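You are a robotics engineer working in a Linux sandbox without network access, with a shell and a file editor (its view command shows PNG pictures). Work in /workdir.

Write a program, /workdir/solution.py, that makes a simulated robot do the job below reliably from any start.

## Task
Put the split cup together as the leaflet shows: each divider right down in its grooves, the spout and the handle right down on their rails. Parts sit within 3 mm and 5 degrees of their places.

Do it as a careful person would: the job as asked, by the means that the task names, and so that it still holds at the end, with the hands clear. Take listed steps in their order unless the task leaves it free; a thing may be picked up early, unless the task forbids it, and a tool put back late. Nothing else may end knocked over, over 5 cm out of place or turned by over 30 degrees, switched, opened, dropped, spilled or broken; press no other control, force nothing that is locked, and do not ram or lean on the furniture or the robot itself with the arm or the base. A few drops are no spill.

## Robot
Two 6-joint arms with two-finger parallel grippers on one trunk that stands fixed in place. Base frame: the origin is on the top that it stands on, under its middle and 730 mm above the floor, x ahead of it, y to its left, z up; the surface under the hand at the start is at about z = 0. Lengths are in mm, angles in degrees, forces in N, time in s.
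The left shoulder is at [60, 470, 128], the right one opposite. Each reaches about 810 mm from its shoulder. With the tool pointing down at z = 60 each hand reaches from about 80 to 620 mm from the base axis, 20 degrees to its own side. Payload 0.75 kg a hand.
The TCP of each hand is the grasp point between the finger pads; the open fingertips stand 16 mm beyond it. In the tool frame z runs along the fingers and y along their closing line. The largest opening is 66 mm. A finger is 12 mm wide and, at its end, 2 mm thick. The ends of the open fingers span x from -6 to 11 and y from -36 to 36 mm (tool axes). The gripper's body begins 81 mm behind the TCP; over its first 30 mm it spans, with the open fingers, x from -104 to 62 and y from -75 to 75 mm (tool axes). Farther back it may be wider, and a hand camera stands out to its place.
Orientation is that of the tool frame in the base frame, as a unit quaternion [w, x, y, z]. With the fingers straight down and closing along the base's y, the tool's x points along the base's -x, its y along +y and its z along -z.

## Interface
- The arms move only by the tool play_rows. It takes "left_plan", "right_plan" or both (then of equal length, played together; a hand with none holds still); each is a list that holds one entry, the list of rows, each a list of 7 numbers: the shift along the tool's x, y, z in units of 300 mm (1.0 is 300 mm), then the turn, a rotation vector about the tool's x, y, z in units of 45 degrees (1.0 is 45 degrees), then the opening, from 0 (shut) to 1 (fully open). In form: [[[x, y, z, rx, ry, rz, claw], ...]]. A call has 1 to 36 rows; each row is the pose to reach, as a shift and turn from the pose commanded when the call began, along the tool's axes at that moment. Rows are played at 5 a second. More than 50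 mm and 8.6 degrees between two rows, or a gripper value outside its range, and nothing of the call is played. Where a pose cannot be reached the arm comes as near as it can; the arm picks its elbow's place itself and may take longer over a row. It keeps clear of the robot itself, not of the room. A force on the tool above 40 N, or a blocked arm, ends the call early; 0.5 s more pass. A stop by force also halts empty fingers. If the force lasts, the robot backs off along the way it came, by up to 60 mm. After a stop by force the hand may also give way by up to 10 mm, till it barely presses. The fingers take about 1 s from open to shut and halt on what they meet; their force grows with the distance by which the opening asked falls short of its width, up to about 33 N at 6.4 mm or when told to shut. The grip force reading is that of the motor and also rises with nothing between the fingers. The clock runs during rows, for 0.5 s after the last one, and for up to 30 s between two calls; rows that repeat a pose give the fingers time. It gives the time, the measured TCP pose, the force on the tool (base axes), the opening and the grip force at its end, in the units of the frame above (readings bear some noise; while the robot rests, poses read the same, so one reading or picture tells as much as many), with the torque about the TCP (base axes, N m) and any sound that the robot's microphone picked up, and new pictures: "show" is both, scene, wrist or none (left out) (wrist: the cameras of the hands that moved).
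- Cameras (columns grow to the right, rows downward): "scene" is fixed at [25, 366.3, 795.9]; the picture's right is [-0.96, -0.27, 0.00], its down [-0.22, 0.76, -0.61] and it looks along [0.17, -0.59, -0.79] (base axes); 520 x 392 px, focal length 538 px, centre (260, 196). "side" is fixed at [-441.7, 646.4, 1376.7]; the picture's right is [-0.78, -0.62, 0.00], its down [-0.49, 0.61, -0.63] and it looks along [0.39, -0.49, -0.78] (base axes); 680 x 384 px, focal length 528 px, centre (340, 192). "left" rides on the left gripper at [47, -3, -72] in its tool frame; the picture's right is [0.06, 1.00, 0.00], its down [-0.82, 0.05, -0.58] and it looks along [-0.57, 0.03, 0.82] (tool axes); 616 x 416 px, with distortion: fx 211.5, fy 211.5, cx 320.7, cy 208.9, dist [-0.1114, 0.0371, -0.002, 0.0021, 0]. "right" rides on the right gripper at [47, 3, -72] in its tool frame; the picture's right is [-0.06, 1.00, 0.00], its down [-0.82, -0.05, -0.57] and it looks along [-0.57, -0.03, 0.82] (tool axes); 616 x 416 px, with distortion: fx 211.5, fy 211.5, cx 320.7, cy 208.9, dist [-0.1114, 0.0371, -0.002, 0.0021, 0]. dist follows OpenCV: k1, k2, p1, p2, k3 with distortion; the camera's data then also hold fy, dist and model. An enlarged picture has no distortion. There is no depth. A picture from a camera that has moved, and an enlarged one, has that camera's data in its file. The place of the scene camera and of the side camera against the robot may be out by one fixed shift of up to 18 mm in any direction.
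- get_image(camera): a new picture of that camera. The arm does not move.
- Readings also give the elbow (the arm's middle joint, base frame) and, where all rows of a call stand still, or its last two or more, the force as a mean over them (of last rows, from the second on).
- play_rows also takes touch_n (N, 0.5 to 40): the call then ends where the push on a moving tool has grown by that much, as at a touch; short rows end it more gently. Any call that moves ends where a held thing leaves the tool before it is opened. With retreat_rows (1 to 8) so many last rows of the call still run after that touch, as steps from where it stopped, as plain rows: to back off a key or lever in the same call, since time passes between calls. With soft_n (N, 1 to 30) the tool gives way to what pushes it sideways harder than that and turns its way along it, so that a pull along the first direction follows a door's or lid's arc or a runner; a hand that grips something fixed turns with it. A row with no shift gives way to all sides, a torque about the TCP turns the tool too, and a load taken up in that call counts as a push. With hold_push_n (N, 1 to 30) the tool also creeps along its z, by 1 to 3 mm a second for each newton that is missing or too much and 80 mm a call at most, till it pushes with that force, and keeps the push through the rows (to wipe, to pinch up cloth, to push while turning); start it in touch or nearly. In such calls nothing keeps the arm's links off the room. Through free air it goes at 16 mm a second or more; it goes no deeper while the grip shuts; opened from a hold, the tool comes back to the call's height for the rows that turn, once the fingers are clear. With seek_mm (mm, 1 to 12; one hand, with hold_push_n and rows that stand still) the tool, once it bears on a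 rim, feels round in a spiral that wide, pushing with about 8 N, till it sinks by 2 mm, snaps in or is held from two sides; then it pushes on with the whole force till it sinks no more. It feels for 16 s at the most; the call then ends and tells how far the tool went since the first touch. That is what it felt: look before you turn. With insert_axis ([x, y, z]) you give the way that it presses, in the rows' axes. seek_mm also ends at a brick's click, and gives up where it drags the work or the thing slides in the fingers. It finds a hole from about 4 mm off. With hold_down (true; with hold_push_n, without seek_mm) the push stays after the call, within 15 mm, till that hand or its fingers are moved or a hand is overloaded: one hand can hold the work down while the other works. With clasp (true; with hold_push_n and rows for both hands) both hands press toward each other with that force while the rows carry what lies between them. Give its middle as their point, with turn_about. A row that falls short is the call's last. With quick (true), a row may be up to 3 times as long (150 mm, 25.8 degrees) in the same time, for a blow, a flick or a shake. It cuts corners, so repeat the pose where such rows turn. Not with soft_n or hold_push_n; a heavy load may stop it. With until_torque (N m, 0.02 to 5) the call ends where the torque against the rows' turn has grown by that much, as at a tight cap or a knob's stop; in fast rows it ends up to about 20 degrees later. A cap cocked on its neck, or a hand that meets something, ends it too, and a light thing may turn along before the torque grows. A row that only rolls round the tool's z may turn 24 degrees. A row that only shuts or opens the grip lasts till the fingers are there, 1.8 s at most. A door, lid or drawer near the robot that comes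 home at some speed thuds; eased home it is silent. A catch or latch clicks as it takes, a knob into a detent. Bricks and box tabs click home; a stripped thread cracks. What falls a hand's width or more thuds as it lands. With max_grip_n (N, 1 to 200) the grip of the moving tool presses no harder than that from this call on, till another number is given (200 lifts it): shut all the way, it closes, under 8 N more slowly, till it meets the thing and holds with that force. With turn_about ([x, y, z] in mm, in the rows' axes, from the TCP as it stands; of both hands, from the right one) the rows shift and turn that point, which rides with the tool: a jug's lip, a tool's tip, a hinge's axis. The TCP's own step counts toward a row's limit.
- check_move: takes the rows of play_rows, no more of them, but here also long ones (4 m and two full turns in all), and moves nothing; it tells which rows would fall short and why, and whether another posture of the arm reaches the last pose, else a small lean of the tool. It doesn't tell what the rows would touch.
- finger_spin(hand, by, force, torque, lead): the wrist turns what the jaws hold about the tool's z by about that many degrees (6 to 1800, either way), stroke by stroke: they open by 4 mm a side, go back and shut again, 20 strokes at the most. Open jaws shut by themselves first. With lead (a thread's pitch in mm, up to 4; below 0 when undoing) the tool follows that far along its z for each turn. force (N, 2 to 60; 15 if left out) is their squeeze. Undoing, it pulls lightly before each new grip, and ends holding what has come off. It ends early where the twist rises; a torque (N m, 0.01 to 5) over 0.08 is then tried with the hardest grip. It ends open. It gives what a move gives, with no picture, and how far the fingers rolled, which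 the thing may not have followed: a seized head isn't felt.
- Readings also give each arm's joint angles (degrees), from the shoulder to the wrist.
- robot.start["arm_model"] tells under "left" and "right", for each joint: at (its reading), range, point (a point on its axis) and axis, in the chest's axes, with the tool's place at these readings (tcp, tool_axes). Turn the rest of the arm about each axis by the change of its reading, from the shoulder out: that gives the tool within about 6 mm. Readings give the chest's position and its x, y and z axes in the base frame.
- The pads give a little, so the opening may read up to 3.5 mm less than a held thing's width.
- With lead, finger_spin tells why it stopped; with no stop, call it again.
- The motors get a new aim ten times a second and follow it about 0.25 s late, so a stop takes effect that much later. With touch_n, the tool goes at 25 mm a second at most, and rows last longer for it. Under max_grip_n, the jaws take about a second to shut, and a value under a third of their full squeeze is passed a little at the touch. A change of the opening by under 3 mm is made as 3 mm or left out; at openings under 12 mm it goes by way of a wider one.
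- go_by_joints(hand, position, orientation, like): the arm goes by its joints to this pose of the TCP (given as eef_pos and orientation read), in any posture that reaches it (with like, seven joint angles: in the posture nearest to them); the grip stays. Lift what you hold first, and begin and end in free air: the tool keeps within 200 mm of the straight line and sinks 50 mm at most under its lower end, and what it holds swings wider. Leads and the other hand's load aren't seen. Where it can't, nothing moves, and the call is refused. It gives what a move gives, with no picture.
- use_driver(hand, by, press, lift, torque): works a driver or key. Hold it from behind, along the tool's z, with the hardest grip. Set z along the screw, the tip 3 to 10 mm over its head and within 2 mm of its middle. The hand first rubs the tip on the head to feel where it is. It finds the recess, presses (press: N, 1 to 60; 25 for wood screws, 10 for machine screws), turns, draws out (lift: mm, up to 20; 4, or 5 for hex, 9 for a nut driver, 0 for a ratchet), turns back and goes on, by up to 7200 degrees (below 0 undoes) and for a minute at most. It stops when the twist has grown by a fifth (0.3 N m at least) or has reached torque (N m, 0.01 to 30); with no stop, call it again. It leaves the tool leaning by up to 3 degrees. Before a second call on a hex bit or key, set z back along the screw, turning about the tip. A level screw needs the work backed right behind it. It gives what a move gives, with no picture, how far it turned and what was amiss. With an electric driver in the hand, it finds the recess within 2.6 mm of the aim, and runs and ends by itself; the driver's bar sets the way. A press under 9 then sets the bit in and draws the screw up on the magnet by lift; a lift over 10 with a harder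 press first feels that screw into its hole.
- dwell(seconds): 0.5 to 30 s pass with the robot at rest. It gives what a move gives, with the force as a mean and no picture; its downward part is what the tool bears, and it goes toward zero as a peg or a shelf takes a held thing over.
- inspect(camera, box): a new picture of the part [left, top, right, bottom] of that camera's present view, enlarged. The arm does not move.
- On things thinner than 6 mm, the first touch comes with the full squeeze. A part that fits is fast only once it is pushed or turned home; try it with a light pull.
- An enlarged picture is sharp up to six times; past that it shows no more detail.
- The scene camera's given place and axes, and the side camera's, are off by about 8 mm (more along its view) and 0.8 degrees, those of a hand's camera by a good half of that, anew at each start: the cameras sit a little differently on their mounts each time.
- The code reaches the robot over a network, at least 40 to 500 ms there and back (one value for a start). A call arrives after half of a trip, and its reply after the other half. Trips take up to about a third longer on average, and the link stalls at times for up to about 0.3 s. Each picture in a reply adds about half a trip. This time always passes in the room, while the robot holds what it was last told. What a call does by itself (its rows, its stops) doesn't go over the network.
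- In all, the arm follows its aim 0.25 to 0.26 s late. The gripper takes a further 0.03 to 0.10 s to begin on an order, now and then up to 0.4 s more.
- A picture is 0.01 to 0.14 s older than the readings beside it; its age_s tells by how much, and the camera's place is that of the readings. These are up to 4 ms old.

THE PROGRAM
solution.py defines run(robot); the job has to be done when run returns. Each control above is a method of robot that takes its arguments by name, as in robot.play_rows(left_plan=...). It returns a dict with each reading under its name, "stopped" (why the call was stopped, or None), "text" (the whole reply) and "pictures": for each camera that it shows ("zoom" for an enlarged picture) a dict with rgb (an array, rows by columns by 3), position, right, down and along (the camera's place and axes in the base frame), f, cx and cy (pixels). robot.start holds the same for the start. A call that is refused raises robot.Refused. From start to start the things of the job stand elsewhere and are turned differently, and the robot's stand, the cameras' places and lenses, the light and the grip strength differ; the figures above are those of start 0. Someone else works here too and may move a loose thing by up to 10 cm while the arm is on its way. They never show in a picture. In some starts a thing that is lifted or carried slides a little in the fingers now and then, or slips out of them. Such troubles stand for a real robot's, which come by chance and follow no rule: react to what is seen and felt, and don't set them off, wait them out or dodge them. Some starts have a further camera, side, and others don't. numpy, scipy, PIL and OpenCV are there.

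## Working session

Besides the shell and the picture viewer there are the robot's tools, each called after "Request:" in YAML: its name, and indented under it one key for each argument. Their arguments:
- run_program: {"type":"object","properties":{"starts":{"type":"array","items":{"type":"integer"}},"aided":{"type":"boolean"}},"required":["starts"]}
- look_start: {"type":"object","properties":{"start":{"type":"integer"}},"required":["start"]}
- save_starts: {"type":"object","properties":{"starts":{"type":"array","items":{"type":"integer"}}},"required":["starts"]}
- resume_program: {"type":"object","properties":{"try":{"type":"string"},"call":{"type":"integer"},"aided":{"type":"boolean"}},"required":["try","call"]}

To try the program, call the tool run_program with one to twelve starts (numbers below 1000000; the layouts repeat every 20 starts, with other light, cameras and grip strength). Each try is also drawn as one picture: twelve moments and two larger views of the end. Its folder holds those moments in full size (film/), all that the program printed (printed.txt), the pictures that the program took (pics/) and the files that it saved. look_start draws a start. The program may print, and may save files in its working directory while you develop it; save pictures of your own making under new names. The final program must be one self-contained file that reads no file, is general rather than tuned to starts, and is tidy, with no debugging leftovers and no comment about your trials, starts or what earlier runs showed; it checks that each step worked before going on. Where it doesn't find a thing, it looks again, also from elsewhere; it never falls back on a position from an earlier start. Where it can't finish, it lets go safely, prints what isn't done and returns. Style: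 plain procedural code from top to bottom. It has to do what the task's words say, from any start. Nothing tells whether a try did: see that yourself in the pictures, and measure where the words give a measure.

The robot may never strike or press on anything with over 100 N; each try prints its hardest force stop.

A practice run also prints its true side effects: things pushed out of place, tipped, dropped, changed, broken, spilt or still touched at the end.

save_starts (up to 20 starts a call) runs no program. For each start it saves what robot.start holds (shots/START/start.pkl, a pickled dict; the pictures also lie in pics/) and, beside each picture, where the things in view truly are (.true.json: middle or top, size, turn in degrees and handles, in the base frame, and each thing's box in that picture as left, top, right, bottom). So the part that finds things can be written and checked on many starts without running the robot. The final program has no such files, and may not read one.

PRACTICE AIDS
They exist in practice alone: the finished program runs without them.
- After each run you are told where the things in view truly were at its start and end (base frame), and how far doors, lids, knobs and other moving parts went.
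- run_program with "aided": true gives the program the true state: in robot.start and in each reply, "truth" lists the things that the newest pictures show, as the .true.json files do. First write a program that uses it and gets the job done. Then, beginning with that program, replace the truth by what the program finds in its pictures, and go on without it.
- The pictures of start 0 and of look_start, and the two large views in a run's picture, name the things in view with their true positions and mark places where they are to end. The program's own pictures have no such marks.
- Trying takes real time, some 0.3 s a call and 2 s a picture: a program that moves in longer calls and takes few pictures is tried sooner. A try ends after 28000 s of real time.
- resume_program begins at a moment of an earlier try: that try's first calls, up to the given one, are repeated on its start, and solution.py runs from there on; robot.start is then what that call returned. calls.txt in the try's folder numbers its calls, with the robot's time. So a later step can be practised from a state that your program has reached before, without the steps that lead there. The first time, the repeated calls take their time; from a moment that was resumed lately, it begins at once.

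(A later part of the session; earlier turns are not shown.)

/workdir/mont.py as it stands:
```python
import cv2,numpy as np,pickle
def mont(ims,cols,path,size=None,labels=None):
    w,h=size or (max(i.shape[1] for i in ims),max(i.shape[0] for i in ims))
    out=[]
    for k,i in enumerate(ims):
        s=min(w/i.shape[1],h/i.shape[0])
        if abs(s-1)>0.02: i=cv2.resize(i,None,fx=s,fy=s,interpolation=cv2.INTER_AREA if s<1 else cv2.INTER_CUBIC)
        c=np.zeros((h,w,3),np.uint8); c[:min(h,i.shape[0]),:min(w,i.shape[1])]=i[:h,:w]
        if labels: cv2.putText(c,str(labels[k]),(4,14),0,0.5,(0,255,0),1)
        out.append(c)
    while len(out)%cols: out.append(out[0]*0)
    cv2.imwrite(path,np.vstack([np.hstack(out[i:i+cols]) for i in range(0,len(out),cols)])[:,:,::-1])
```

```bash
cd /workdir && cat src/55_finding.py src/60_planning.py
```

```text
# ---------------------------------------------------------------- finding the leaflet and the parts

def look_over_all(slant=0):
    """Wide pictures of the whole board by both hands."""
    for arm in ARMS.values():
        side = np.sign(arm["shoulder"][1])
        vantage(arm, carry(cup_pose(), [[50, 60 * side, 115]]), direction(side * (110 + slant), 70 - abs(slant) / 3), 260, direction(180, 0))
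    return [snap(name) for name in ARMS]


def outline(view, pieces):
    """Where these placed shapes lie in the picture."""
    mask = np.zeros(view["rgb"].shape[:2], np.uint8)
    for form, pose in pieces:
        for lump in form["lumps"]:
            points = carry(pose, lump)
            if (points - view["pose"][:3, 3]).dot(view["pose"][:3, 2]).max() > 0:
                cv2.fillConvexPoly(mask, cv2.convexHull((8 * pixels(view, points).clip(-9999, 9999)).astype(np.int32)), 1, shift=3)
    return mask


def robot_in(view):
    if "robot" not in view["maps"]:
        size = 3 + 2 * int(view["f"] / 70)
        view["maps"]["robot"] = cv2.dilate(outline(view, view["robot"]), np.ones((size, size))) > 0
    return view["maps"]["robot"]


def coloured(view, colour):
    """Where the picture has the colour of a part."""
    if colour not in view["maps"]:
        tone = np.log((cv2.GaussianBlur(view["rgb"].astype(np.float32), (0, 0), 1) + 6) / WHITE[view["camera"]])
        red, blue = tone[..., 0] - tone[..., 1], tone[..., 2] - tone[..., 1]
        if colour == "black":
            mask = (tone.max(2) < -1.15) & (np.hypot(red, blue) < 0.25) & ~robot_in(view)
        else:
            mask = {"teal": (red < -0.18) & (abs(blue) < -0.5 * red), "blue": (blue > 0.24) & (blue > -0.55 * red) & (red < -0.05),
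                    "red": (red > 0.42) & (blue > -0.8 * red), "yellow": (blue < -0.6) & (red > 0.1) & (red < -0.5 * blue)}[colour]
        view["maps"][colour] = mask.astype(np.float32)
    return view["maps"][colour]


def find_leaflet(views):
    """The leaflet's pose, by the step from its white margin to what lies round it; None if it isn't seen."""
    slope = unit(np.array([148.0, 0, 258]))
    inner, outer = (np.array([[0, y, 4] + inset * slope for y in range(-200, 201, 20)]
                             + [[0, side * (210 - inset), 4] + up * slope for side in (-1, 1) for up in range(20, 290, 25)])
                    for inset in (5, -7))

    def scores(poses):
        total = 0
        for view in views:
            spots = [pixels(view, ring @ poses[:, :3, :3].transpose(0, 2, 1) + poses[:, None, :3, 3]) for ring in (inner, outer)]
            blue = np.where(robot_in(view), np.nan, view["tone"][..., 2]).astype(np.float32)
            step = np.clip(read_map(blue, spots[0]) - read_map(blue, spots[1]), -0.1, 0.15)
            total = total + np.nansum(step * within(view, spots[0]) * within(view, spots[1]), 1)
        return total

    grid = np.array([(x, y, 0, 0, 0, angle) for x in range(140, 330, 6) for y in range(-220, 221, 10) for angle in range(-21, 22, 2)])
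    poses = shift(*cup_pose()[:2, 3], 0) @ twist(grid, (0, 0, 0))
    for spread in (3, 2, 1):
        best = poses[np.argsort(-scores(poses))[:30]]
        poses = np.concatenate([scatter(pose, spread * SLIDE * [1, 2, 1, 1, 1, 0.4], pose[:3, 3], 60) for pose in best])
    pose, share = refine(LEAFLET, best[0], views, 3 * SLIDE, (3, 3, 2, 2))
    log("leaflet", best[0][:3, 3], pose[:3, 3], heading(pose), scores(best[:1]), share)  #dbg
    return pose if scores(best[:1])[0] > 2 else None


def spots_of(part, views, count=3):
    """The likeliest places of a thing of the part's colour: where all pictures that show the place have that colour."""
    tall = part["form"]["high"][2]
    grid = np.stack(np.meshgrid(np.arange(-220, 300, 5), np.arange(-400, 400, 5), (8, 20, 35, 0.6 * tall + BOARD_TOP, 105)), -1)
    points = grid.reshape(len(grid), -1, 3) + cup_pose()[:3, 3] * [1, 1, 0]
    votes = []
    for view in views:
        mask = coloured(view, part["colour"])
        misleading = [ROOM["leaflet"], ROOM["pole"]] + [ROOM["cup"]] * (part["colour"] == "black")
        alike = [(other["form"], other["pose"]) for other in PARTS if other["colour"] == part["colour"] and other["pose"] is not None]
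        mask = mask * (1 - 0.8 * outline(view, misleading)) * (1 - cv2.dilate(outline(view, alike), np.ones((5, 5))))
        blur = 0.3 * part["form"]["radius"] * view["f"] / norm(view["pose"][:3, 3] - cup_pose()[:3, 3])
        spots = pixels(view, points)
        shown = within(view, spots) & (read_map(robot_in(view).astype(np.float32), spots) < 0.5)
        votes.append(np.where(shown, read_map(cv2.GaussianBlur(mask.astype(np.float32), (0, 0), blur), spots), np.nan).ravel())
    seen = np.isfinite(votes).sum(0)
    scores = np.exp(np.nansum(np.log(np.add(votes, 0.005)), 0) / np.maximum(seen, 1)) * np.array([0, 0.3, 1, 1, 1])[seen]
    points = points.reshape(-1, 3)
    if ROOM["leaflet"][0] is LEAFLET:
        local = carry(inv(ROOM["leaflet"][1]), points)
        scores[(local[:, 0] - 0.574 * local[:, 2] > -4) & (abs(local[:, 1]) < 215)] = 0
    best = []
    while len(best) < count and scores.max() > 0.03:
        best.append(points[scores.argmax()])
        log("spot", part["name"], best[-1], round(scores.max(), 2))  #dbg
        scores[norm((points - best[-1])[:, :2], axis=1) < 55] = 0
    return best


def resting_poses(form):
    """The shape on each face that it can lie on, with its middle over the origin."""
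    corners = np.concatenate(form["lumps"])
    hull, faces = ConvexHull(corners), []
    for plane in hull.equations:
        face = corners[abs(corners @ plane[:3] + plane[3]) < 0.05]
        if np.linalg.svd(face - face.mean(0), compute_uv=False)[1] > 2 and all(plane[:3] @ other[:3] < 0.999 for other in faces):
            faces.append(plane)
    poses = [frame(axes=Rotation.align_vectors([-UP], [plane[:3]])[0].as_matrix()) for plane in faces]
    return [shift(*-carry(pose, form["middle"])[:2], -carry(pose, corners)[:, 2].min()) @ pose for pose in poses]


def blob_near(view, part, spot):
    """The patch of the part's colour at about this place, and a small copy of the view that shows it."""
    mask = cv2.morphologyEx(coloured(view, part["colour"]), cv2.MORPH_OPEN, np.ones((3, 3))).astype(np.uint8)
    count, labels, sizes, centres = cv2.connectedComponentsWithStats(mask)
    per_mm = view["f"] / norm(view["pose"][:3, 3] - spot)
    worth = sizes[1:, 4] / per_mm ** 2 * np.exp(-(norm(centres[1:] - pixels(view, spot), axis=1) / per_mm / part["form"]["radius"] / 1.3) ** 2)
    if count < 2 or worth.max() < 30:
        return None
    scale = 1.5 / per_mm
    small = cv2.resize((labels == 1 + worth.argmax()).astype(np.float32), None, fx=scale, fy=scale, interpolation=cv2.INTER_AREA)
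    blind = cv2.resize(robot_in(view).astype(np.float32), small.shape[::-1])
    return {"rgb": small, "seen": 1 - blind, "f": view["f"] * scale, "centre": (view["centre"] + 0.5) * scale - 0.5,
            "pose": view["pose"], "middle": centroid(small)}


def centroid(mask):
    moments = cv2.moments(mask)
    return np.array([moments["m10"], moments["m01"]]) / max(moments["m00"], 1e-6)


def meeting_point(blobs, spots, near):
    """The point that best lies on the rays through these pixels."""
    stiffness, pull = np.diag([1e-4, 1e-4, 1e-2]), near * [1e-4, 1e-4, 1e-2]
    for blob, spot in zip(blobs, spots):
        ray = unit(blob["pose"][:3, :3] @ np.r_[(spot - blob["centre"]) / blob["f"], 1])
        across = np.eye(3) - np.outer(ray, ray)
        stiffness, pull = stiffness + across, pull + across @ blob["pose"][:3, 3]
    return np.linalg.solve(stiffness, pull)


def overlap(form, pose, blobs):
    drawn = [outline(blob, [(form, pose)]) * blob["seen"] for blob in blobs]
    return np.mean([np.minimum(mask, blob["rgb"]).sum() / np.maximum(mask, blob["rgb"]).sum() for mask, blob in zip(drawn, blobs)])


def pose_from_blobs(part, views, spot):
    """Tries the part's outline in many attitudes on the patches of its colour, then fits its edges. Gives (pose, worth)."""
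    form = part["form"]
    blobs = list(filter(None, (blob_near(view, part, spot) for view in views)))
    if not blobs:
        return None, 0
    centre = meeting_point(blobs, [blob["middle"] for blob in blobs], spot)

    def placed(pose):
        pose = shift(*centre - carry(pose, form["middle"])) @ pose
        drawn = [centroid(outline(blob, [(form, pose)])) for blob in blobs]
        pose = shift(*centre - meeting_point(blobs, drawn, centre)) @ pose
        return overlap(form, pose, blobs), pose

    resting = [turn("z", angle) @ pose for pose in resting_poses(form) for angle in range(0, 360, 6)]
    tumbled = [frame(axes=axes) for axes in Rotation.random(1500, random_state=CHANCE).as_matrix()]
    best = None, 0
    for attitudes in (resting, tumbled):
        tried, starts = sorted(map(placed, attitudes), key=lambda result: -result[0]), []
        for _, pose in tried:
            if len(starts) < 12 and all(norm(offset(pose, other @ twin)[3:]) > 10 for other in starts for twin in part["twins"]):
                starts.append(pose)
        for pose in starts:
            pose, share = fit(form, scatter(pose, [3, 3, 4, 3, 3, 3], centre, 200), views, [8, 8, 8, 8, 8, 8], blurs=(8, 4), tries=1)
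            worth = (2 * share + overlap(form, pose, blobs)) / 3
            best = max(best, (pose, worth), key=lambda result: result[1])
        log("  blobs", len(blobs), "iou", round(tried[0][0], 2), "worth", round(best[1], 2), "iou", round(overlap(form, best[0], blobs), 2))  #dbg
        if best[1] > 0.78:
            break
    return best


def look_at(name, part, centre, spare=25):
    """An enlarged picture of the part's surroundings, with all else that is known as screens."""
    view = snap(name, centre, part["form"]["radius"] + spare)
    if view:
        view["screens"] += lying_about(part) + [piece for key, piece in ROOM.items() if key == "cup" or key.startswith("stand")]
    return view


def nearer_arm(spot):
    return min(ARMS.values(), key=lambda arm: norm(arm["shoulder"] - spot))


def look_closely(part, spot):
    """Two pictures of a place from different sides."""
    arm, views = nearer_arm(spot), []
    park(other_arm(arm))
    side = np.sign(arm["shoulder"][1])
    for azimuth, elevation in ((85, 65), (165, 55)):
        if vantage(arm, spot + CHANCE.uniform(-15, 15, (12, 3)) + 10 * UP, direction(side * azimuth, elevation), 250 - spot[2] / 2, but=part):
            views += filter(None, [look_at(arm["name"], part, spot)])
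    return views


def adopt(part, views, spot):
    """Fits the part at this spot; keeps the pose if it is good and no other part is there."""
    pose, worth = pose_from_blobs(part, views, spot)
    if worth < (0.66 if part["colour"] == "black" else 0.7):
        return False
    middle, lowest = carry(pose, part["form"]["middle"]), carry(pose, part["form"]["cloud"])[:, 2].min()
    log("found", part["name"], [v["n"] for v in views], round(worth, 2), middle, round(heading(pose), 1), pose[2, :3], round(lowest, 1))  #dbg
    if lowest < -6 or any(norm(carry(place, form["middle"]) - middle) < 8 for form, place in lying_about(part)):
        return False
    part["pose"] = max((pose @ twin for twin in part["twins"]), key=lambda option: option[2, 2])
    if "divider" in part["name"] and pose[2, 2] > 0.98 and lowest < BOARD_TOP + 6 and norm(middle[:2] - cup_pose()[:2, 3]) > 60:
        ROOM["stand %d %d" % tuple(middle[:2] / 20)] = STAND, shift(*pose[:2, 3], BOARD_TOP) @ turn("z", heading(pose))
    return True


def find_parts(parts, wide=None):
    """Looks for those parts from above and, where that isn't enough, from close by and from other sides."""
    for part in parts:
        part["pose"] = None
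    for slant in (0, 40, -35):
        wide = wide or look_over_all(slant)
        for closely in (False, True):
            for part in parts:
                for spot in spots_of(part, wide, 3 if closely else 1) if part["pose"] is None else ():
                    views = look_closely(part, spot) if closely else [look_at(name, part, spot) for name in ARMS]
                    views = [view for view in views if view and blob_near(view, part, spot)]
                    if len(views) > 1 - closely and adopt(part, views, spot):
                        break
        if all(part["pose"] is not None for part in parts):
            return True
        wide = None
    return False


# ---------------------------------------------------------------- choosing a grasp

TIP = np.array([2.3, 0, 17])
SAFE = COVER_TOP + 18


def grasps(part):
    """All ways in which the fingers fit on the part: the tool's pose in the part's frame, and how far they may open."""
    if "grasps" not in part:
        part["grasps"], itself = [], [(part["form"], np.eye(4))]
        for place, angle, deep in itertools.product(part["grips"], range(-100, 101, 10), (6, 2, -2)):
            for flip, twin in itertools.product((0, 180), part["twins"][:1] if part["twins"][-1][2, 2] > 0 else part["twins"]):
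                hand = twin @ place["frame"] @ turn("y", angle) @ turn("z", flip) @ shift(-TIP[0], 0, deep - TIP[2])
                spares = [spare for spare in (18, 11, 6) if place["width"] + spare <= 66 and all(
                    clearance(fingers(hand @ shift(0, 0, -back), place["width"] + spare), itself, 3) > 2 for back in (0, 8, 20))]
                if spares and clearance(fingers(hand, place["width"] + 1), itself, 1) > 0.2:
                    part["grasps"].append({"hand": hand, "width": place["width"], "spares": spares,
                                           "cost": place["cost"] + {6: 0, 2: 12, -2: 40}[deep]})
    return part["grasps"]


def slant(pose):
    return np.degrees(np.arccos(np.clip(-pose[2, 2], -1, 1)))


def strain(arm, pose):
    """A cost for a leaning tool and for joints near their ends; None where the pose is out of reach."""
    angles = reach(arm, pose)
    if angles is None or slant(pose) > 62:
        return None
    return 0.2 * slant(pose) + 0.008 * slant(pose) ** 2 + 60 / (1.5 + leeway(arm, angles) / 2)


def surroundings(part):
    """The floor, and all else that the hand has to keep off when it is down among the things."""
    floor = [ROOM["table"], ROOM["board"]]
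    return floor, [piece for name, piece in ROOM.items() if name not in ("table", "board", "cover")] + lying_about(part)


def backed_out(hand):
    """The pose back along the tool's axis at which the fingertips are above all things."""
    return hand @ shift(0, 0, -max(45, (SAFE + 8 - carry(hand, TIP)[2]) / -hand[2, 2]))


def way_in(arm, part, hand, grasp):
    """The cost of the straight way along the tool's axis to or from this pose, and the opening for it; or None."""
    floor, things = surroundings(part)
    far = norm(backed_out(hand)[:3, 3] - hand[:3, 3])
    postures = [reach(arm, hand @ shift(0, 0, -back)) for back in (0, 12, 30, *np.arange(far, 40, -30))]
    if any(angles is None for angles in postures) or np.ptp(postures, axis=0).max() > 90:
        return None
    room = min(clearance(body(dict(arm, load=None), angles)[2:], floor + things, 25) for angles in postures)
    if room < 9:
        return None
    best = None
    for spare in grasp["spares"]:
        opening = grasp["width"] + spare
        under = clearance(fingers(hand, opening), floor, 8)
        beside = min(clearance(fingers(hand @ shift(0, 0, -back), opening), things, 10) for back in (0, 6, 14, 25, 45, 70))
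        if under > -0.3 and beside > 1.5:
            cost = 150 / room + 12 / (under + 1) + 30 / beside + 90 / spare
            best = min(filter(None, (best, (cost, opening))))
    return best


def way_up(arm, part, pose, hand, first=28):
    """Stops for the tool that lift the part from this pose to above all things; None if there are none."""
    _, things = surroundings(part)
    rise = max(first, SAFE - min(carry(pose, part["form"]["cloud"])[:, 2].min(), carry(hand, TIP)[2] - 8))
    for rest in (UP, hand[:3, 2] / hand[2, 2]):
        motions = [shift(*first * UP + rest * (rise - first) * share) for share in (0, 0.25, 0.5, 0.75, 1)]
        postures = [reach(arm, motion @ hand) for motion in motions]
        if all(angles is not None for angles in postures) and np.ptp(postures, axis=0).max() < 90 and all(
                clearance(body(dict(arm, load=None), angles, 20) + [(part["form"], motion @ pose)], things, 3) > 2.5
                for angles, motion in zip(postures, motions)):
            return [motions[0] @ hand, motions[-1] @ hand]
    return None


def taking(arm, part, pose, grasp):
    """How this grasp would take the part at this pose, or set it down there; None if it can't."""
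    hand = pose @ grasp["hand"]
    way = way_in(arm, part, hand, grasp)
    lift = way and way_up(arm, part, pose, hand)
    return lift and {"cost": way[0] + strain(arm, hand), "opening": way[1], "lift": lift, "pose": pose}


def hovering(part, seat):
    return shift(0, 0, SAFE - BOARD_TOP - part["seat"][2, 3]) @ seat


def seating(arm, part, seat, grasp):
    """How this grasp would put the part on its seat: the height to let go at, and the opening; None if it can't."""
    hand, best = seat @ grasp["hand"], None
    strains = [strain(arm, pose) for pose in (hand, hovering(part, seat) @ grasp["hand"])]
    if None in strains:
        return None
    _, things = surroundings(part)
    for short in (2, 6, 11, 17, 24):
        way = part["entry"] - short > 12 and way_in(arm, part, shift(0, 0, short) @ hand, grasp)
        if way and all(clearance(fingers(shift(0, 0, short + more) @ hand, grasp["width"]), things, 2) > 1.5 for more in (8, 20, 40)):
            cost = way[0] + max(strains) + 3 * short
            if best and cost > best["cost"]:
                break
            best = {"cost": cost, "short": short, "opening": way[1], "pose": seat}
    return best


def choose(part, ends, enough=6):
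    """The best arm and grasp for all these ends, each a (way to handle it, the part's possible poses); or None."""
    offers = []
    for arm, grasp, poses in itertools.product(ARMS.values(), grasps(part), itertools.product(*(poses for _, poses in ends))):
        if all(pose[2, :3] @ grasp["hand"][:3, 2] < -0.45 for pose in poses):
            strains = [strain(arm, pose @ grasp["hand"]) for pose in poses]
            if None not in strains:
                offers.append((grasp["cost"] + sum(strains), arm, grasp, poses))
    plans = []
    for _, arm, grasp, poses in sorted(offers, key=lambda offer: offer[0]):
        steps = []
        for (handle, _), pose in zip(ends, poses):
            key = handle, arm["name"], id(grasp), pose.tobytes()
            if key not in WEIGHED:
                WEIGHED[key] = handle(arm, part, pose, grasp)
            steps += filter(None, [WEIGHED[key]])
            if not WEIGHED[key]:
                break
        else:
            plans.append({"cost": grasp["cost"] + sum(step["cost"] for step in steps), "arm": arm, "grasp": grasp,
                          "take": steps[0], "leave": steps[-1]})
            if len(plans) >= enough:
                break
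    return min(plans, key=lambda plan: plan["cost"], default=None)


def seats(part):
    return [cup_pose() @ part["seat"] @ twin for twin in part["twins"]]


def halfway_poses(part):
    """Free places on the board where the part could be set down, as it lies now or upright, to be taken anew."""
    form, things = part["form"], surroundings(part)[1]
    places = [carry(cup_pose(), (x, y, 0)) for x in range(-60, 91, 15) for y in range(-180, 181, 15)]
    room = [clearance([(BALL, frame(place))], things, 60) for place in places]
    poses = []
    for side in (-1, 1):
        worth = [min(free, form["radius"] + 12) - 0.03 * norm(place[:2] - [220, 0]) - 99 * (side * (place[1] - cup_pose()[1, 3]) < 0)
                 for free, place in zip(room, places)]
        place = frame(places[np.argmax(worth)])
        lying = max(resting_poses(form), key=lambda pose: pose[2, :3] @ part["pose"][2, :3])
        upright = [pose for pose in resting_poses(form) if pose[2, 2] > 0.999 > lying[2, 2] and "divider" not in part["name"]]
        poses += [place @ turn("z", angle) @ pose for pose in upright + [lying] for angle in range(0, 360, 30)]
    return [pose for pose in poses if clearance([(form, pose)], things, 6) > 5]


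def plan_for(part):
    """A grasp that takes the part straight to its seat, or else to a place from which that is easier; or None."""
    WEIGHED.clear()
    direct = choose(part, [(taking, [part["pose"]]), (seating, seats(part))], 14)
    if direct and direct["cost"] < 190:
        return direct
    plans = [direct] if direct else []
    for pose in halfway_poses(part):
        first = choose(part, [(taking, [part["pose"]]), (taking, [pose])], 3)
        second = first and choose(part, [(taking, [pose]), (seating, seats(part))], 3)
        if second:
            plans.append(dict(first, cost=0.4 * first["cost"] + second["cost"] + 30))
    return min(plans, key=lambda plan: plan["cost"], default=None)


WEIGHED = {}
BALL = shape([prism(2, 5, 9)])
```

```bash
cd /workdir && cat src/70_handling.py src/90_run.py dev/load.py dev/plan_all.py; ls runs; ls dev
```

```text
# ---------------------------------------------------------------- taking a part and putting it in

def fit_near(part, pose, views, spread, doubt=(6, 6, 6, 6, 6, 6)):
    """The part's pose near an expected one, and the share of its edges found; 0 if its colour isn't there."""
    form = part["form"]
    pose, share = fit(form, scatter(pose, spread, carry(pose, form["middle"]), 1500), views, doubt, blurs=(8, 4, 2), tries=5)
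    filled = []
    for view in views:
        mask = cv2.erode(outline(view, [(form, pose)]), np.ones((3, 3))) * (1 - outline(view, view["screens"])) * ~robot_in(view)
        filled += [coloured(view, part["colour"])[mask > 0]]
    filled = np.concatenate(filled)
    log("    fit", part["name"], [v["n"] for v in views], round(share, 2), "filled", len(filled), round(filled.mean(), 2) if len(filled) else 0)  #dbg
    FITS.append((part["name"], [v["n"] for v in views], [inv(v["pose"]) @ pose for v in views], share))  #dbg
    return pose, share * (len(filled) < 300 or filled.mean() > 0.3)


def cup_view(arm, part, centre, radius):
    """A picture of the part and the cup; the camera's place in it is corrected by the cup. None if that fails."""
    cup = cup_pose()
    view = snap(arm["name"], centre, radius)
    if view is None:
        return None
    others = lying_about(part)
    itself = [(part["form"], tool(holder) @ holder["grasp"]) for holder in ARMS.values() if holder["load"]] or [(part["form"], seats(part)[0])]
    view["screens"] = view["robot"] + others + itself
    guesses = scatter(cup, [1.5, 1.5, 1, 0.3, 0.3, 0.1], carry(cup, 80 * UP), 500)
    pose, share = fit_cup(view, guesses, [3, 3, 2, 0.5, 0.5, 2], (-2, -1, 0, 1, 2), blurs=(6, 3))
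    log("    cup", arm["name"], view["n"], round(share, 2), offset(cup, pose, 80 * UP))  #dbg
    FITS.append(("cup", [view["n"]], [inv(view["pose"]) @ pose], share))  #dbg
    if share < 0.55 or norm(offset(cup, pose, 80 * UP)[:3]) > 8:
        return None
    view = moved(view, cup @ inv(pose))
    view["screens"] = view["robot"] + others + [(CUP, cup)]
    return view


def moved(view, motion):
    return dict(view, pose=motion @ view["pose"], **{key: [(form, motion @ pose) for form, pose in view[key]] for key in ("robot", "screens")})


def withdraw(arm):
    """Straight back along the tool's axis, to above all things."""
    goal = backed_out(tool(arm))
    for _ in range(3):
        if carry(tool(arm), TIP)[2] > SAFE - 8 or move(arm, goal, pace=9):
            return
        goal = shift(0, 0, 25) @ tool(arm)


def take(part, plan):
    """Looks again from just over the part, takes it and lifts it. False if it is no longer there, or was missed."""
    arm, grasp, form = plan["arm"], plan["grasp"], part["form"]
    park(other_arm(arm))
    hand = part["pose"] @ grasp["hand"]
    set_fingers(arm, 66)
    if not travel(arm, reach(arm, backed_out(hand))):
        return False
    floor, things = surroundings(part)
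    for back in (45, 60, 80, 110):
        over = hand @ shift(0, 0, -back)
        if carry(over, TIP)[2] < SAFE and clearance(fingers(over, 66), floor + things + [(form, part["pose"])]) > 8:
            move(arm, over, rest=2)
            break
    view = look_at(arm["name"], part, carry(part["pose"], form["middle"]), 10)
    pose, share = fit_near(part, part["pose"], [view], [2, 2, 1, 0.5, 0.5, 1.5], [4, 4, 1, 0.5, 0.5, 3]) if view else (None, 0)
    if share < 0.55:
        log("  not where it was", share)  #dbg
        withdraw(arm)
        return False
    log("  before grasp", offset(part["pose"], pose, form["middle"]))  #dbg
    hand = pose @ grasp["hand"]
    set_fingers(arm, plan["take"]["opening"])
    start = min(24, norm(tool(arm)[:3, 3] - hand[:3, 3]))
    going = move(arm, hand @ shift(0, 0, -start), pace=9)
    settle(arm, hand @ shift(0, 0, -start), TIP, 1.0, 5)
    going = going and move(arm, hand @ shift(0, 0, -6), pace=5, rest=1)
    settle(arm, hand @ shift(0, 0, -6), TIP, 0.8, 4)
    going = going and move(arm, hand, pace=3, rest=1)
    settle(arm, hand, TIP, 0.7, 4)
    miss = offset(tool(arm), hand, TIP)
    if going and norm(miss[:3]) < 5:
        set_fingers(arm, 0)
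        follow(arm, [joints(arm)] * 2)
    log("  grasp miss", miss, "width", arm["width"], "of", grasp["width"], arm["force"])  #dbg
    if not -6 < arm["width"] - grasp["width"] < 3:
        set_fingers(arm, plan["take"]["opening"])
        withdraw(arm)
        return False
    held = inv(grasp["hand"])
    slip = carry(inv(tool(arm)), carry(hand, TIP)) - TIP
    arm["load"], arm["grasp"], part["pose"] = part, shift(slip[0], 0, slip[2]) @ held, None
    first, last = plan["take"]["lift"]
    correction = shift(*tool(arm)[:2, 3] - (plan["take"]["pose"] @ grasp["hand"])[:2, 3], 0)
    return move(arm, correction @ first, pace=5) and move(arm, last, pace=12)


def let_go(arm, opening):
    set_fingers(arm, opening)
    follow(arm, [joints(arm)])
    arm["load"] = None
    withdraw(arm)


def watch_points(part, pose):
    return np.r_[carry(pose, part["form"]["cloud"][::len(part["form"]["cloud"]) // 30]), carry(cup_pose(), RIM[::24, 0] + UP)]


def watch(arm, part, pose, turn_by, avoid=()):
    """A picture of the part at this pose, with the cup's rim, by this arm from a side of its choice."""
    points = watch_points(part, pose)
    centre = (points.min(0) + points.max(0)) / 2
    azimuth = np.sign(arm["shoulder"][1]) * (90 + turn_by)
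    if not vantage(arm, points, direction(azimuth, 38), 205, but=part, avoid=avoid):
        return None
    return cup_view(arm, part, centre, norm(points - centre, axis=1).max() + 6)


def measure_in_hand(arm, part, sights, spread):
    """Updates where the part sits in the fingers. sights: pictures, each with the tool's pose at its time."""
    views = [moved(view, tool(arm) @ inv(then)) for view, then in sights if view]
    if not views:
        return False
    expected = tool(arm) @ arm["grasp"]
    pose, share = fit_near(part, expected, views, spread)
    if share < 0.6:
        pose, share = pose_from_blobs(part, views, carry(expected, part["form"]["middle"]))
        if share < 0.66:
            return False
        pose = min((pose @ twin for twin in part["twins"]), key=lambda option: norm(offset(expected, option)[3:]))
    log("  in hand", round(share, 2), offset(expected, pose))  #dbg
    arm["grasp"] = inv(tool(arm)) @ pose
    return True


def foot(part, seat):
    """The point of the part that goes in first."""
    return carry(inv(seat), seats(part)[0][:3, 3])


def lower(arm, part, seat, short):
    """Leads the part into its groove or onto its rail, and down. Gives how far above its seat it stays."""
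    lead = carry(arm["grasp"], foot(part, seat))

    def height():
        return (carry(tool(arm), lead) - carry(seat, foot(part, seat)))[2]

    frames = chain(arm, joints(arm))
    drop = jacobian(frames, carry(frames[6], lead))[2, 1]
    follow(arm, [joints(arm) + np.eye(6)[1] * (part["entry"] - 8 - height()) / drop * share for share in (0.25, 0.5, 0.75, 1, 1)])
    log("    entered", round(height(), 1), offset(tool(arm) @ arm["grasp"], seat, foot(part, seat)), arm["force"])  #dbg
    stalls = 0
    while height() > short + 1.5 and stalls < 2 and not arm["stopped"]:
        before = height()
        step = min(6 if before > part["entry"] - 12 else 12, before - short)
        move(arm, shift(0, 0, before - step - 3 * stalls) @ seat @ inv(arm["grasp"]), pace=4, rest=1)
        stalls = stalls + 1 if before - height() < 0.3 * step else 0
        log("    down", round(height(), 1), offset(tool(arm) @ arm["grasp"], seat, foot(part, seat)), arm["force"], arm["width"])  #dbg
    return height()


def put_in(part, plan):
    """Takes the held part over its seat, measures it in the fingers and lowers it. True once it is let go there."""
    arm, seat = plan["arm"], plan["leave"]["pose"]
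    eye = other_arm(arm)
    if not travel(arm, reach(arm, hovering(part, seat) @ plan["grasp"]["hand"])):
        return False
    reserved = [piece for height in (0, 30, 60) for piece in body(arm, angles_for(arm, shift(0, 0, height) @ seat @ plan["grasp"]["hand"]), 50)]
    outward = unit(part["seat"][:3, 3] * [0, 1, 0]) @ cup_pose()[:3, :3].T
    for _ in range(3):
        held = tool(arm) @ arm["grasp"]
        sights = [(watch(eye, part, held, turn_by, reserved), tool(arm)) for turn_by in (60, 0)]
        if not measure_in_hand(arm, part, sights, [2, 2, 2, 3, 3, 3]):
            return False
        lead, hand = carry(arm["grasp"], foot(part, seat)), seat @ inv(arm["grasp"])
        way = seating(arm, part, seat, dict(plan["grasp"], hand=inv(arm["grasp"])))
        if way is None:
            log("  can't seat with this grasp")  #dbg
            return False
        clear_of_rim = max(part["entry"] + 4, 86 - part["seat"][2, 3])
        move(arm, shift(*2.5 * outward) @ hovering(part, seat) @ inv(arm["grasp"]))
        for height, away, near in ((clear_of_rim + 3, 2.5, 1.0), (part["entry"] + 3.5, 0.4, 0.5)):
            goal = shift(*height * UP + away * outward) @ hand
            if not move(arm, shift(*(2.5 - away) * outward * (part["entry"] + 10 < clear_of_rim)) @ goal, pace=7, rest=1):
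                return False
            settle(arm, goal, lead, near, 14 if near < 1 else 4)
        points = watch_points(part, tool(arm) @ arm["grasp"])
        last = cup_view(eye, part, (points.min(0) + points.max(0)) / 2, norm(np.ptp(points, axis=0)) / 2)
        before = arm["grasp"]
        if last and measure_in_hand(arm, part, [(last, tool(arm))], [1, 1, 1, 1, 1, 1]):
            slid = offset(tool(arm) @ before, tool(arm) @ arm["grasp"], foot(part, seat))
            if norm(slid[:3]) > 2 or norm(slid[3:]) > 2:
                move(arm, shift(0, 0, SAFE - carry(tool(arm), lead)[2]) @ tool(arm), pace=7, rest=2)
                continue
            arm["grasp"] = before
            measure_in_hand(arm, part, sights[:1] + [(last, tool(arm))], [0.3] * 6)
        settle(arm, shift(*(part["entry"] + 3.5) * UP + 0.4 * outward) @ seat @ inv(arm["grasp"]), carry(arm["grasp"], foot(part, seat)))
        left = lower(arm, part, seat, way["short"])
        if left < max(way["short"] + 4, part["entry"] - 20):
            let_go(arm, way["opening"])
            return True
        move(arm, shift(0, 0, SAFE - carry(tool(arm), lead)[2]) @ tool(arm), pace=7, rest=2)
    return False


def set_down(part, plan):
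    """Sets the held part on the board, lets go, and draws back."""
    arm, pose = plan["arm"], plan["leave"]["pose"]
    first, last = plan["leave"]["lift"]
    hand = pose @ inv(arm["grasp"])
    if travel(arm, reach(arm, last)) and move(arm, first, pace=12) and move(arm, shift(0, 0, 4) @ hand, pace=5):
        settle(arm, shift(0, 0, 4) @ hand, TIP, 1.5, 4)
        move(arm, shift(0, 0, -1) @ hand, pace=2, rest=1)
        let_go(arm, plan["leave"]["opening"])


def how_it_sits(part, eye):
    """The part's pose at or over its seat, or None if it isn't there."""
    seat = seats(part)[0]
    views = list(filter(None, (watch(eye, part, shift(0, 0, 12) @ seat, turn_by) for turn_by in (0, 60))))
    if not views:
        return None
    pose, share = max((fit_near(part, shift(0, 0, height) @ seat, views, [0.5, 0.5, 4, 0.5, 0.5, 0.5]) for height in (0, 10, 22)),
                      key=lambda result: result[1])
    log("  sits", part["name"], round(share, 2), offset(seat, pose, part["form"]["middle"]))  #dbg
    return pose if share > 0.55 else None


def at_seat(part, pose):
    error = offset(seats(part)[0], pose, part["form"]["middle"])
    return norm(error[:3]) < 2 and norm(error[3:]) < 3.5


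def fit_part(part):
    """One step of the leaflet, tried till it holds. True if the part sits in its place."""
    for attempt in range(7):
        if part["pose"] is None and not find_parts([part]):
            return False
        plan = plan_for(part)
        if plan is None:
            return False
        arm = plan["arm"]
        log("PLAN", part["name"], arm["name"], round(plan["cost"]), "w", plan["grasp"]["width"], "slant", round(slant(part["pose"] @ plan["grasp"]["hand"])), round(slant(plan["leave"]["pose"] @ plan["grasp"]["hand"])), "short", plan["leave"].get("short"), "open", plan["take"]["opening"], plan["leave"]["opening"], "t", MOVES[-1][1], "cpu", round(time.process_time()))  #dbg
        taken = take(part, plan)
        part["pose"] = None
        if taken and "short" not in plan["leave"]:
            set_down(part, plan)
        elif taken and put_in(part, plan):
            park(arm)
            pose = how_it_sits(part, other_arm(arm))
            if pose is not None and at_seat(part, pose):
                part["pose"], part["seated"] = seats(part)[0], True
                return True
            return False
        if arm["load"]:
            return False
    return False


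# ---------------------------------------------------------------- the job

def get_bearings():
    """Finds the cup, calibrates the arms, and finds the leaflet and the parts. Gives what went wrong, or None."""
    for arm in ARMS.values():
        park(arm)
    cup, views = find_cup(), []
    if cup is None:
        return "the cup wasn't found"
    place_cup(cup)
    for arm in ARMS.values():
        views += calibrate_on_cup(arm)
        if len(arm["sightings"]) < 4:
            return "the %s arm couldn't be calibrated" % arm["name"]
        move_cup(shift(*-np.mean([one["errors"][6:8] for one in ARMS.values() if one["sightings"]], axis=0), 0), views)
        park(arm)
    place_cup(max((cup_pose() @ turn("z", angle) for angle in (0, 180)),
                  key=lambda pose: sum(refine(CUP, pose, [view], [1, 1, 1, 0.3, 0.3, 0.3], (3, 3))[1] for view in views)))
    log("cup at", cup_pose()[:3, 3], heading(cup_pose()))  #dbg
    wide = look_over_all()
    leaflet = find_leaflet(wide)
    if leaflet is None:
        wide = wide + look_over_all(35)
        leaflet = find_leaflet(wide)
    if leaflet is not None:
        ROOM["leaflet"] = LEAFLET, leaflet
    find_parts(PARTS, wide)
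    return None


def run(robot):
    try:  #dbg
        run_job(robot)  #dbg
    except Exception:  #dbg
        log(traceback.format_exc())  #dbg
    for part in PARTS: part.pop("grasps", None)  #dbg
    pickle.dump((MOVES, PICS, ARMS, ROOM, PARTS, FITS, WHITE), open("log.pkl", "wb"))  #dbg
def run_job(robot):  #dbg
    ROBOT["is"] = robot
    for name in ("left", "right"):
        ARMS[name] = new_arm(robot.start, name)
    take_readings(robot.start)
    for arm in ARMS.values():
        arm["order"] = arm["read"] - sag(arm, arm["read"])
    trouble = get_bearings()
    for part in PARTS if trouble is None else ():
        if not fit_part(part):
            trouble = "the %s couldn't be fitted" % part["name"]
            break
    for arm in ARMS.values():
        park(arm)
    missing = [part["name"] for part in PARTS if not part["seated"]]
    print("Not done, as %s. Still out: %s." % (trouble, ", ".join(missing)) if missing else "The cup is put together.")
    log("END", trouble, missing)  #dbg
import glob,os
os.environ.setdefault('OPENBLAS_NUM_THREADS','1')
for _f in sorted(glob.glob('/workdir/src/*.py')): exec(compile(open(_f).read(),_f,'exec'))
from mont import mont
np.set_printoptions(precision=2, suppress=True, linewidth=200)
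def camT(z): return frame(z['position'],Rotation.from_matrix(np.c_[z['right'],z['down'],z['along']]).as_matrix())
def draw(view,form,pose,im=None,col=(0,255,0),up=1):
    if im is None: im=cv2.resize(view['rgb'],None,fx=up,fy=up,interpolation=cv2.INTER_CUBIC)
    e=edges_in_view(form,pose,view) if len(form['edges']) else form['cloud'][:,None]
    for x,y in (pixels(view,carry(pose,e[:,0]))+.5)*up-.5:
        if abs(x)<1e4 and abs(y)<1e4: cv2.circle(im,(int(x*16),int(y*16)),11,col,-1,cv2.LINE_AA,4)
    return im
exec(open('dev/load.py').read())
import json,sys
def truth_pose(part,t):
    f=part['form']
    if t['tilt']<5: R=turn('z',t['yaw'])
    else:
        # choose the resting face by tilt
        c=sorted(resting_poses(f),key=lambda p:abs(np.degrees(np.arccos(p[2,2]))-t['tilt'])+(0 if part['name']!='handle' else 50*abs(p[2,0]))+(0 if part['name']!='spout' or t['tilt']<88 else 50*(1-p[2,0])))[0]
        R=frame(axes=c[:3,:3]); R=turn('z',t['yaw']-(heading(R) if abs(R[2,0])<.99 else 0))@R
    p=shift(*np.array(t['centre'])-carry(R,f['middle']))@R
    return shift(0,0,t['foot_top_z'][0]-carry(p,f['cloud'])[:,2].min())@p
for s in map(int,sys.argv[1:]):
    d=pickle.load(open(f'shots/{s}/start.pkl','rb'))
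    th={(t['name'],tuple(t['centre'])):t for f in glob.glob(f'shots/{s}/pics/*.true.json') for t in json.load(open(f))['things']}
    get=lambda n:[t for t in th.values() if n in t['name']]
    for n in('left','right'): ARMS[n]=new_arm(d,n)
    take_readings(d)
    for k in [k for k in ROOM if k.startswith('stand')]: del ROOM[k]
    c=[t for t in th.values() if t['name']=='split cup'][0]['centre']; place_cup(shift(c[0],c[1],11))
    l=(get('leaflet') or [dict(centre=[c[0]+285,c[1]],yaw=-90)])[0]; ROOM['leaflet']=LEAFLET,shift(*l['centre'][:2],0)@turn('z',l['yaw']+90)@shift(-96.5,0,0)
    for p,r in zip(PARTS,((-50,135),(96,210),(26,-210),(25,210),(-50,-135))):
        p['pose']=shift(c[0]+r[0],c[1]+r[1],11)@turn('z',-90); ROOM['stand%s'%(r,)]=STAND,p['pose']
    for p in PARTS[5:]: p['pose']=truth_pose(p,get(p['name'])[0]) if get(p['name']) else None
    out=[]
    for p in PARTS:
        for leg in range(3):
            if p['pose'] is None: break
            t0=time.time(); pl=plan_for(p)
            if not pl: out.append(f"{p['name'][:3]} NONE {time.time()-t0:.0f}s"); break
            g=pl['grasp']
            out.append(f"{p['name'][:3]} {pl['arm']['name'][0]} c{pl['cost']:.0f} w{g['width']:.0f} {slant(p['pose']@g['hand']):.0f}/{slant(pl['leave']['pose']@g['hand']):.0f} s{pl['leave'].get('short','VIA')}"+(f" {time.time()-t0:.0f}s" if time.time()-t0>3 else ''))
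            p['pose']=pl['leave']['pose']
            if 'short' in pl['leave']: break
        p['pose']=seats(p)[0]
    print(s,c[:2],' | '.join(out),flush=True)
002_start3
003_start3
004_start14
004_start22
004_start3
005_start14
006_start14
007_start0
007_start10
007_start12
007_start4
007_start9
008_start10
009_start14
010_start14
an1.py
an2.py
an3.py
e1.py
e2.py
e3.py
e4.py
e5.py
e6.py
fitcup.py
fitparts.py
lib0.py
load.py
plan_all.py
vis0.py
```

View /workdir/start0/pics/000_scene.png

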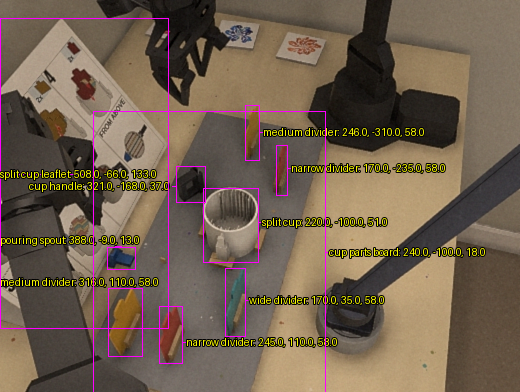

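```bash
cd /workdir && cat runs/010_start14/log.txt | cut -c1-220; ls runs/010_start14; cat runs/010_start14/printed.txt | tail -30 | cut -c1-250
```

```text
cup scene [216.62 -56.22  10.99] -0.5833354141026146 0.9339019189765458
sight left 3 0.94 [ -9.75 -12.    -4.66  -1.86  -2.79  -1.22]
sight left 4 0.92 [-0.75 -1.69  1.51  0.18 -0.91  0.55]
sight left 5 0.93 [-0.45 -0.1   0.08 -0.12 -0.2   0.08]
sight left 6 0.91 [-0.81  0.46 -1.37 -0.21 -0.08 -0.22]
sight left 7 0.93 [ 0.24  0.31 -0.36  0.08  0.08 -0.05]
sight left 8 0.91 [-0.52 -0.48  0.31  0.07 -0.19 -0.03]
errors [ -0.94   0.31  -0.04   0.88  -3.55   1.51 -10.83  -3.14   1.48   0.85  -1.26   4.99   0.63   0.33   0.26]
sight right 10 0.94 [ 6.79  6.33 -2.67  1.68 -1.83 -2.1 ]
sight right 11 0.93 [-6.17  3.66  1.83  0.59 -0.74 -0.55]
sight right 12 0.94 [-0.55 -0.74 -0.59  0.44  0.19  0.13]
sight right 13 0.93 [ 0.24 -0.98 -1.13  0.14  0.21  0.1 ]
sight right 14 0.95 [-0.16  0.24  0.38  0.02  0.14  0.03]
sight right 15 0.92 [ 0.11  0.53 -0.32  0.   -0.07 -0.04]
errors [-0.81  0.04 -0.12  0.88 -3.28 -0.56 -7.68 -1.78  0.63  1.58  0.05  8.74  0.04 -0.65 -0.52]
cup at [231.31 -52.18  11.  ] -0.5833354141026146
leaflet [435.74 -22.04   0.  ] [432.81 -22.51   0.  ] 0.6749666642061644 [6.3] 0.5882352941176471
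spot wide divider [181.31  87.82  66.8 ] 0.75
  blobs 2 iou 0.81 worth 0.81 iou 0.85
found wide divider [18, 19] 0.81 [181.12  83.98  55.14] 89.5 [0.   0.01 1.  ] 8.5
spot medium divider [336.31 172.82  35.  ] 0.06
  blobs 2 iou 0.65 worth 0.52 iou 0.63
  blobs 2 iou 0.54 worth 0.52 iou 0.63
spot medium divider [336.31 172.82  35.  ] 0.06
  blobs 2 iou 0.64 worth 0.58 iou 0.57
  blobs 2 iou 0.55 worth 0.58 iou 0.57
spot narrow divider [ 176.31 -187.18   66.8 ] 0.66
  blobs 2 iou 0.75 worth 0.78 iou 0.8
  blobs 2 iou 0.72 worth 0.78 iou 0.8
found narrow divider [24, 25] 0.78 [ 178.15 -188.57   57.43] 89.5 [-0.    0.01  1.  ] 10.8
spot narrow divider [256.31 157.82  66.8 ] 0.12
  blobs 2 iou 0.5 worth 0.64 iou 0.52
  blobs 2 iou 0.49 worth 0.64 iou 0.52
spot spout [361.31  22.82  35.  ] 0.81
  blobs 2 iou 0.89 worth 0.74 iou 0.85
  blobs 2 iou 0.83 worth 0.74 iou 0.85
found spout [28, 29] 0.74 [366.05  24.11  21.82] -15.3 [-0.    0.01  1.  ] 1.8
spot handle [ 151.31 -397.18   42.2 ] 1.0
spot medium divider [336.31 172.82  35.  ] 0.06
spot medium divider [ 246.31 -292.18    8.  ] 0.03
  blobs 2 iou 0.64 worth 0.75 iou 0.78
  blobs 2 iou 0.68 worth 0.75 iou 0.78
found medium divider [31, 32] 0.75 [328.67 157.28  59.42] 89.3 [-0.    0.03  1.  ] 12.7
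spot medium divider [ 246.31 -292.18    8.  ] 0.03
  blobs 2 iou 0.64 worth 0.73 iou 0.66
  blobs 2 iou 0.66 worth 0.73 iou 0.69
found medium divider [33, 34] 0.73 [ 255.75 -262.48   58.16] -91.4 [-0.01 -0.01  1.  ] 11.3
spot narrow divider [256.31 157.82  66.8 ] 0.12
spot narrow divider [256.31 212.82   8.  ] 0.05
  blobs 2 iou 0.71 worth 0.82 iou 0.79
found narrow divider [35, 36] 0.82 [258.3  157.7   59.82] 90.0 [-0.   -0.01  1.  ] 13.3
spot handle [ 151.31 -397.18   42.2 ] 1.0
spot handle [ 176.31 -342.18  105.  ] 0.9
spot handle [ 166.31 -452.18    8.  ] 0.73
STOPPED None ["right hand out of reach, approached as far as the arm can: row 15 (row 15: the arm would meet the robot's body; short by 3.0 mm and 2.0 degrees)"]
STOPPED None ["right hand out of reach, approached as far as the arm can: row 5 (row 5: the arm would meet the robot's body; short by 4.0 mm and 3.0 degrees)"]
STOPPED None ["right hand out of reach, approached as far as the arm can: row 5 (row 5: the arm would meet the robot's body; short by 4.0 mm and 3.0 degrees)"]
STOPPED None ["right hand out of reach, approached as far as the arm can: row 5 (row 5: the arm would meet the robot's body; short by 4.0 mm and 3.0 degrees)"]
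  blobs 1 iou 0.64 worth 0.44 iou 0.57
  blobs 1 iou 0.63 worth 0.44 iou 0.57
STOPPED stopped in row 15 (right hand): the arm was blocked (upper arm on something outside); the commanded pose is now the measured one ['stopped in row 15 (right hand): the arm was blocked (upper arm on something outsi
STOPPED stopped in row 4 (right hand): the arm was blocked (upper arm on something outside); the commanded pose is now the measured one ['stopped in row 4 (right hand): the arm was blocked (upper arm on something outside
STOPPED stopped in row 5 (right hand): the arm was blocked (upper arm on something outside); the commanded pose is now the measured one ['stopped in row 5 (right hand): the arm was blocked (upper arm on something outside
STOPPED stopped in row 5 (right hand): the arm was blocked (upper arm on something outside); the commanded pose is now the measured one ['stopped in row 5 (right hand): the arm was blocked (upper arm on something outside
STOPPED None ["right hand out of reach, approached as far as the arm can: row 10 (row 10: the arm would meet the robot's body; short by 5.0 mm and 2.0 degrees)"]
STOPPED None ["right hand out of reach, approached as far as the arm can: row 1 (row 1: the arm would meet the robot's body; short by 4.0 mm and 2.0 degrees)"]
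STOPPED None ["right hand out of reach, approached as far as the arm can: row 2 (row 2: the arm would meet the robot's body; short by 6.0 mm and 3.0 degrees)"]
STOPPED None ["right hand out of reach, approached as far as the arm can: row 1 (row 1: the arm would meet the robot's body; short by 4.0 mm and 2.0 degrees)"]
  blobs 1 iou 0.51 worth 0.39 iou 0.39
  blobs 1 iou 0.61 worth 0.39 iou 0.39
spot handle [361.31 -82.18  20.  ] 0.63
  blobs 2 iou 0.6 worth 0.74 iou 0.71
  blobs 2 iou 0.59 worth 0.75 iou 0.71
found handle [42, 43] 0.75 [363.67 -79.98  35.25] -119.3 [0. 0. 1.] 9.2
END the wide divider couldn't be fitted ['wide divider', 'medium divider', 'medium divider', 'narrow divider', 'narrow divider', 'spout', 'handle']
calls.txt
film
film.png
log.pkl
log.txt
pics
printed.txt
solution.py
Not done, as the wide divider couldn't be fitted. Still out: wide divider, medium divider, medium divider, narrow divider, narrow divider, spout, handle.
```

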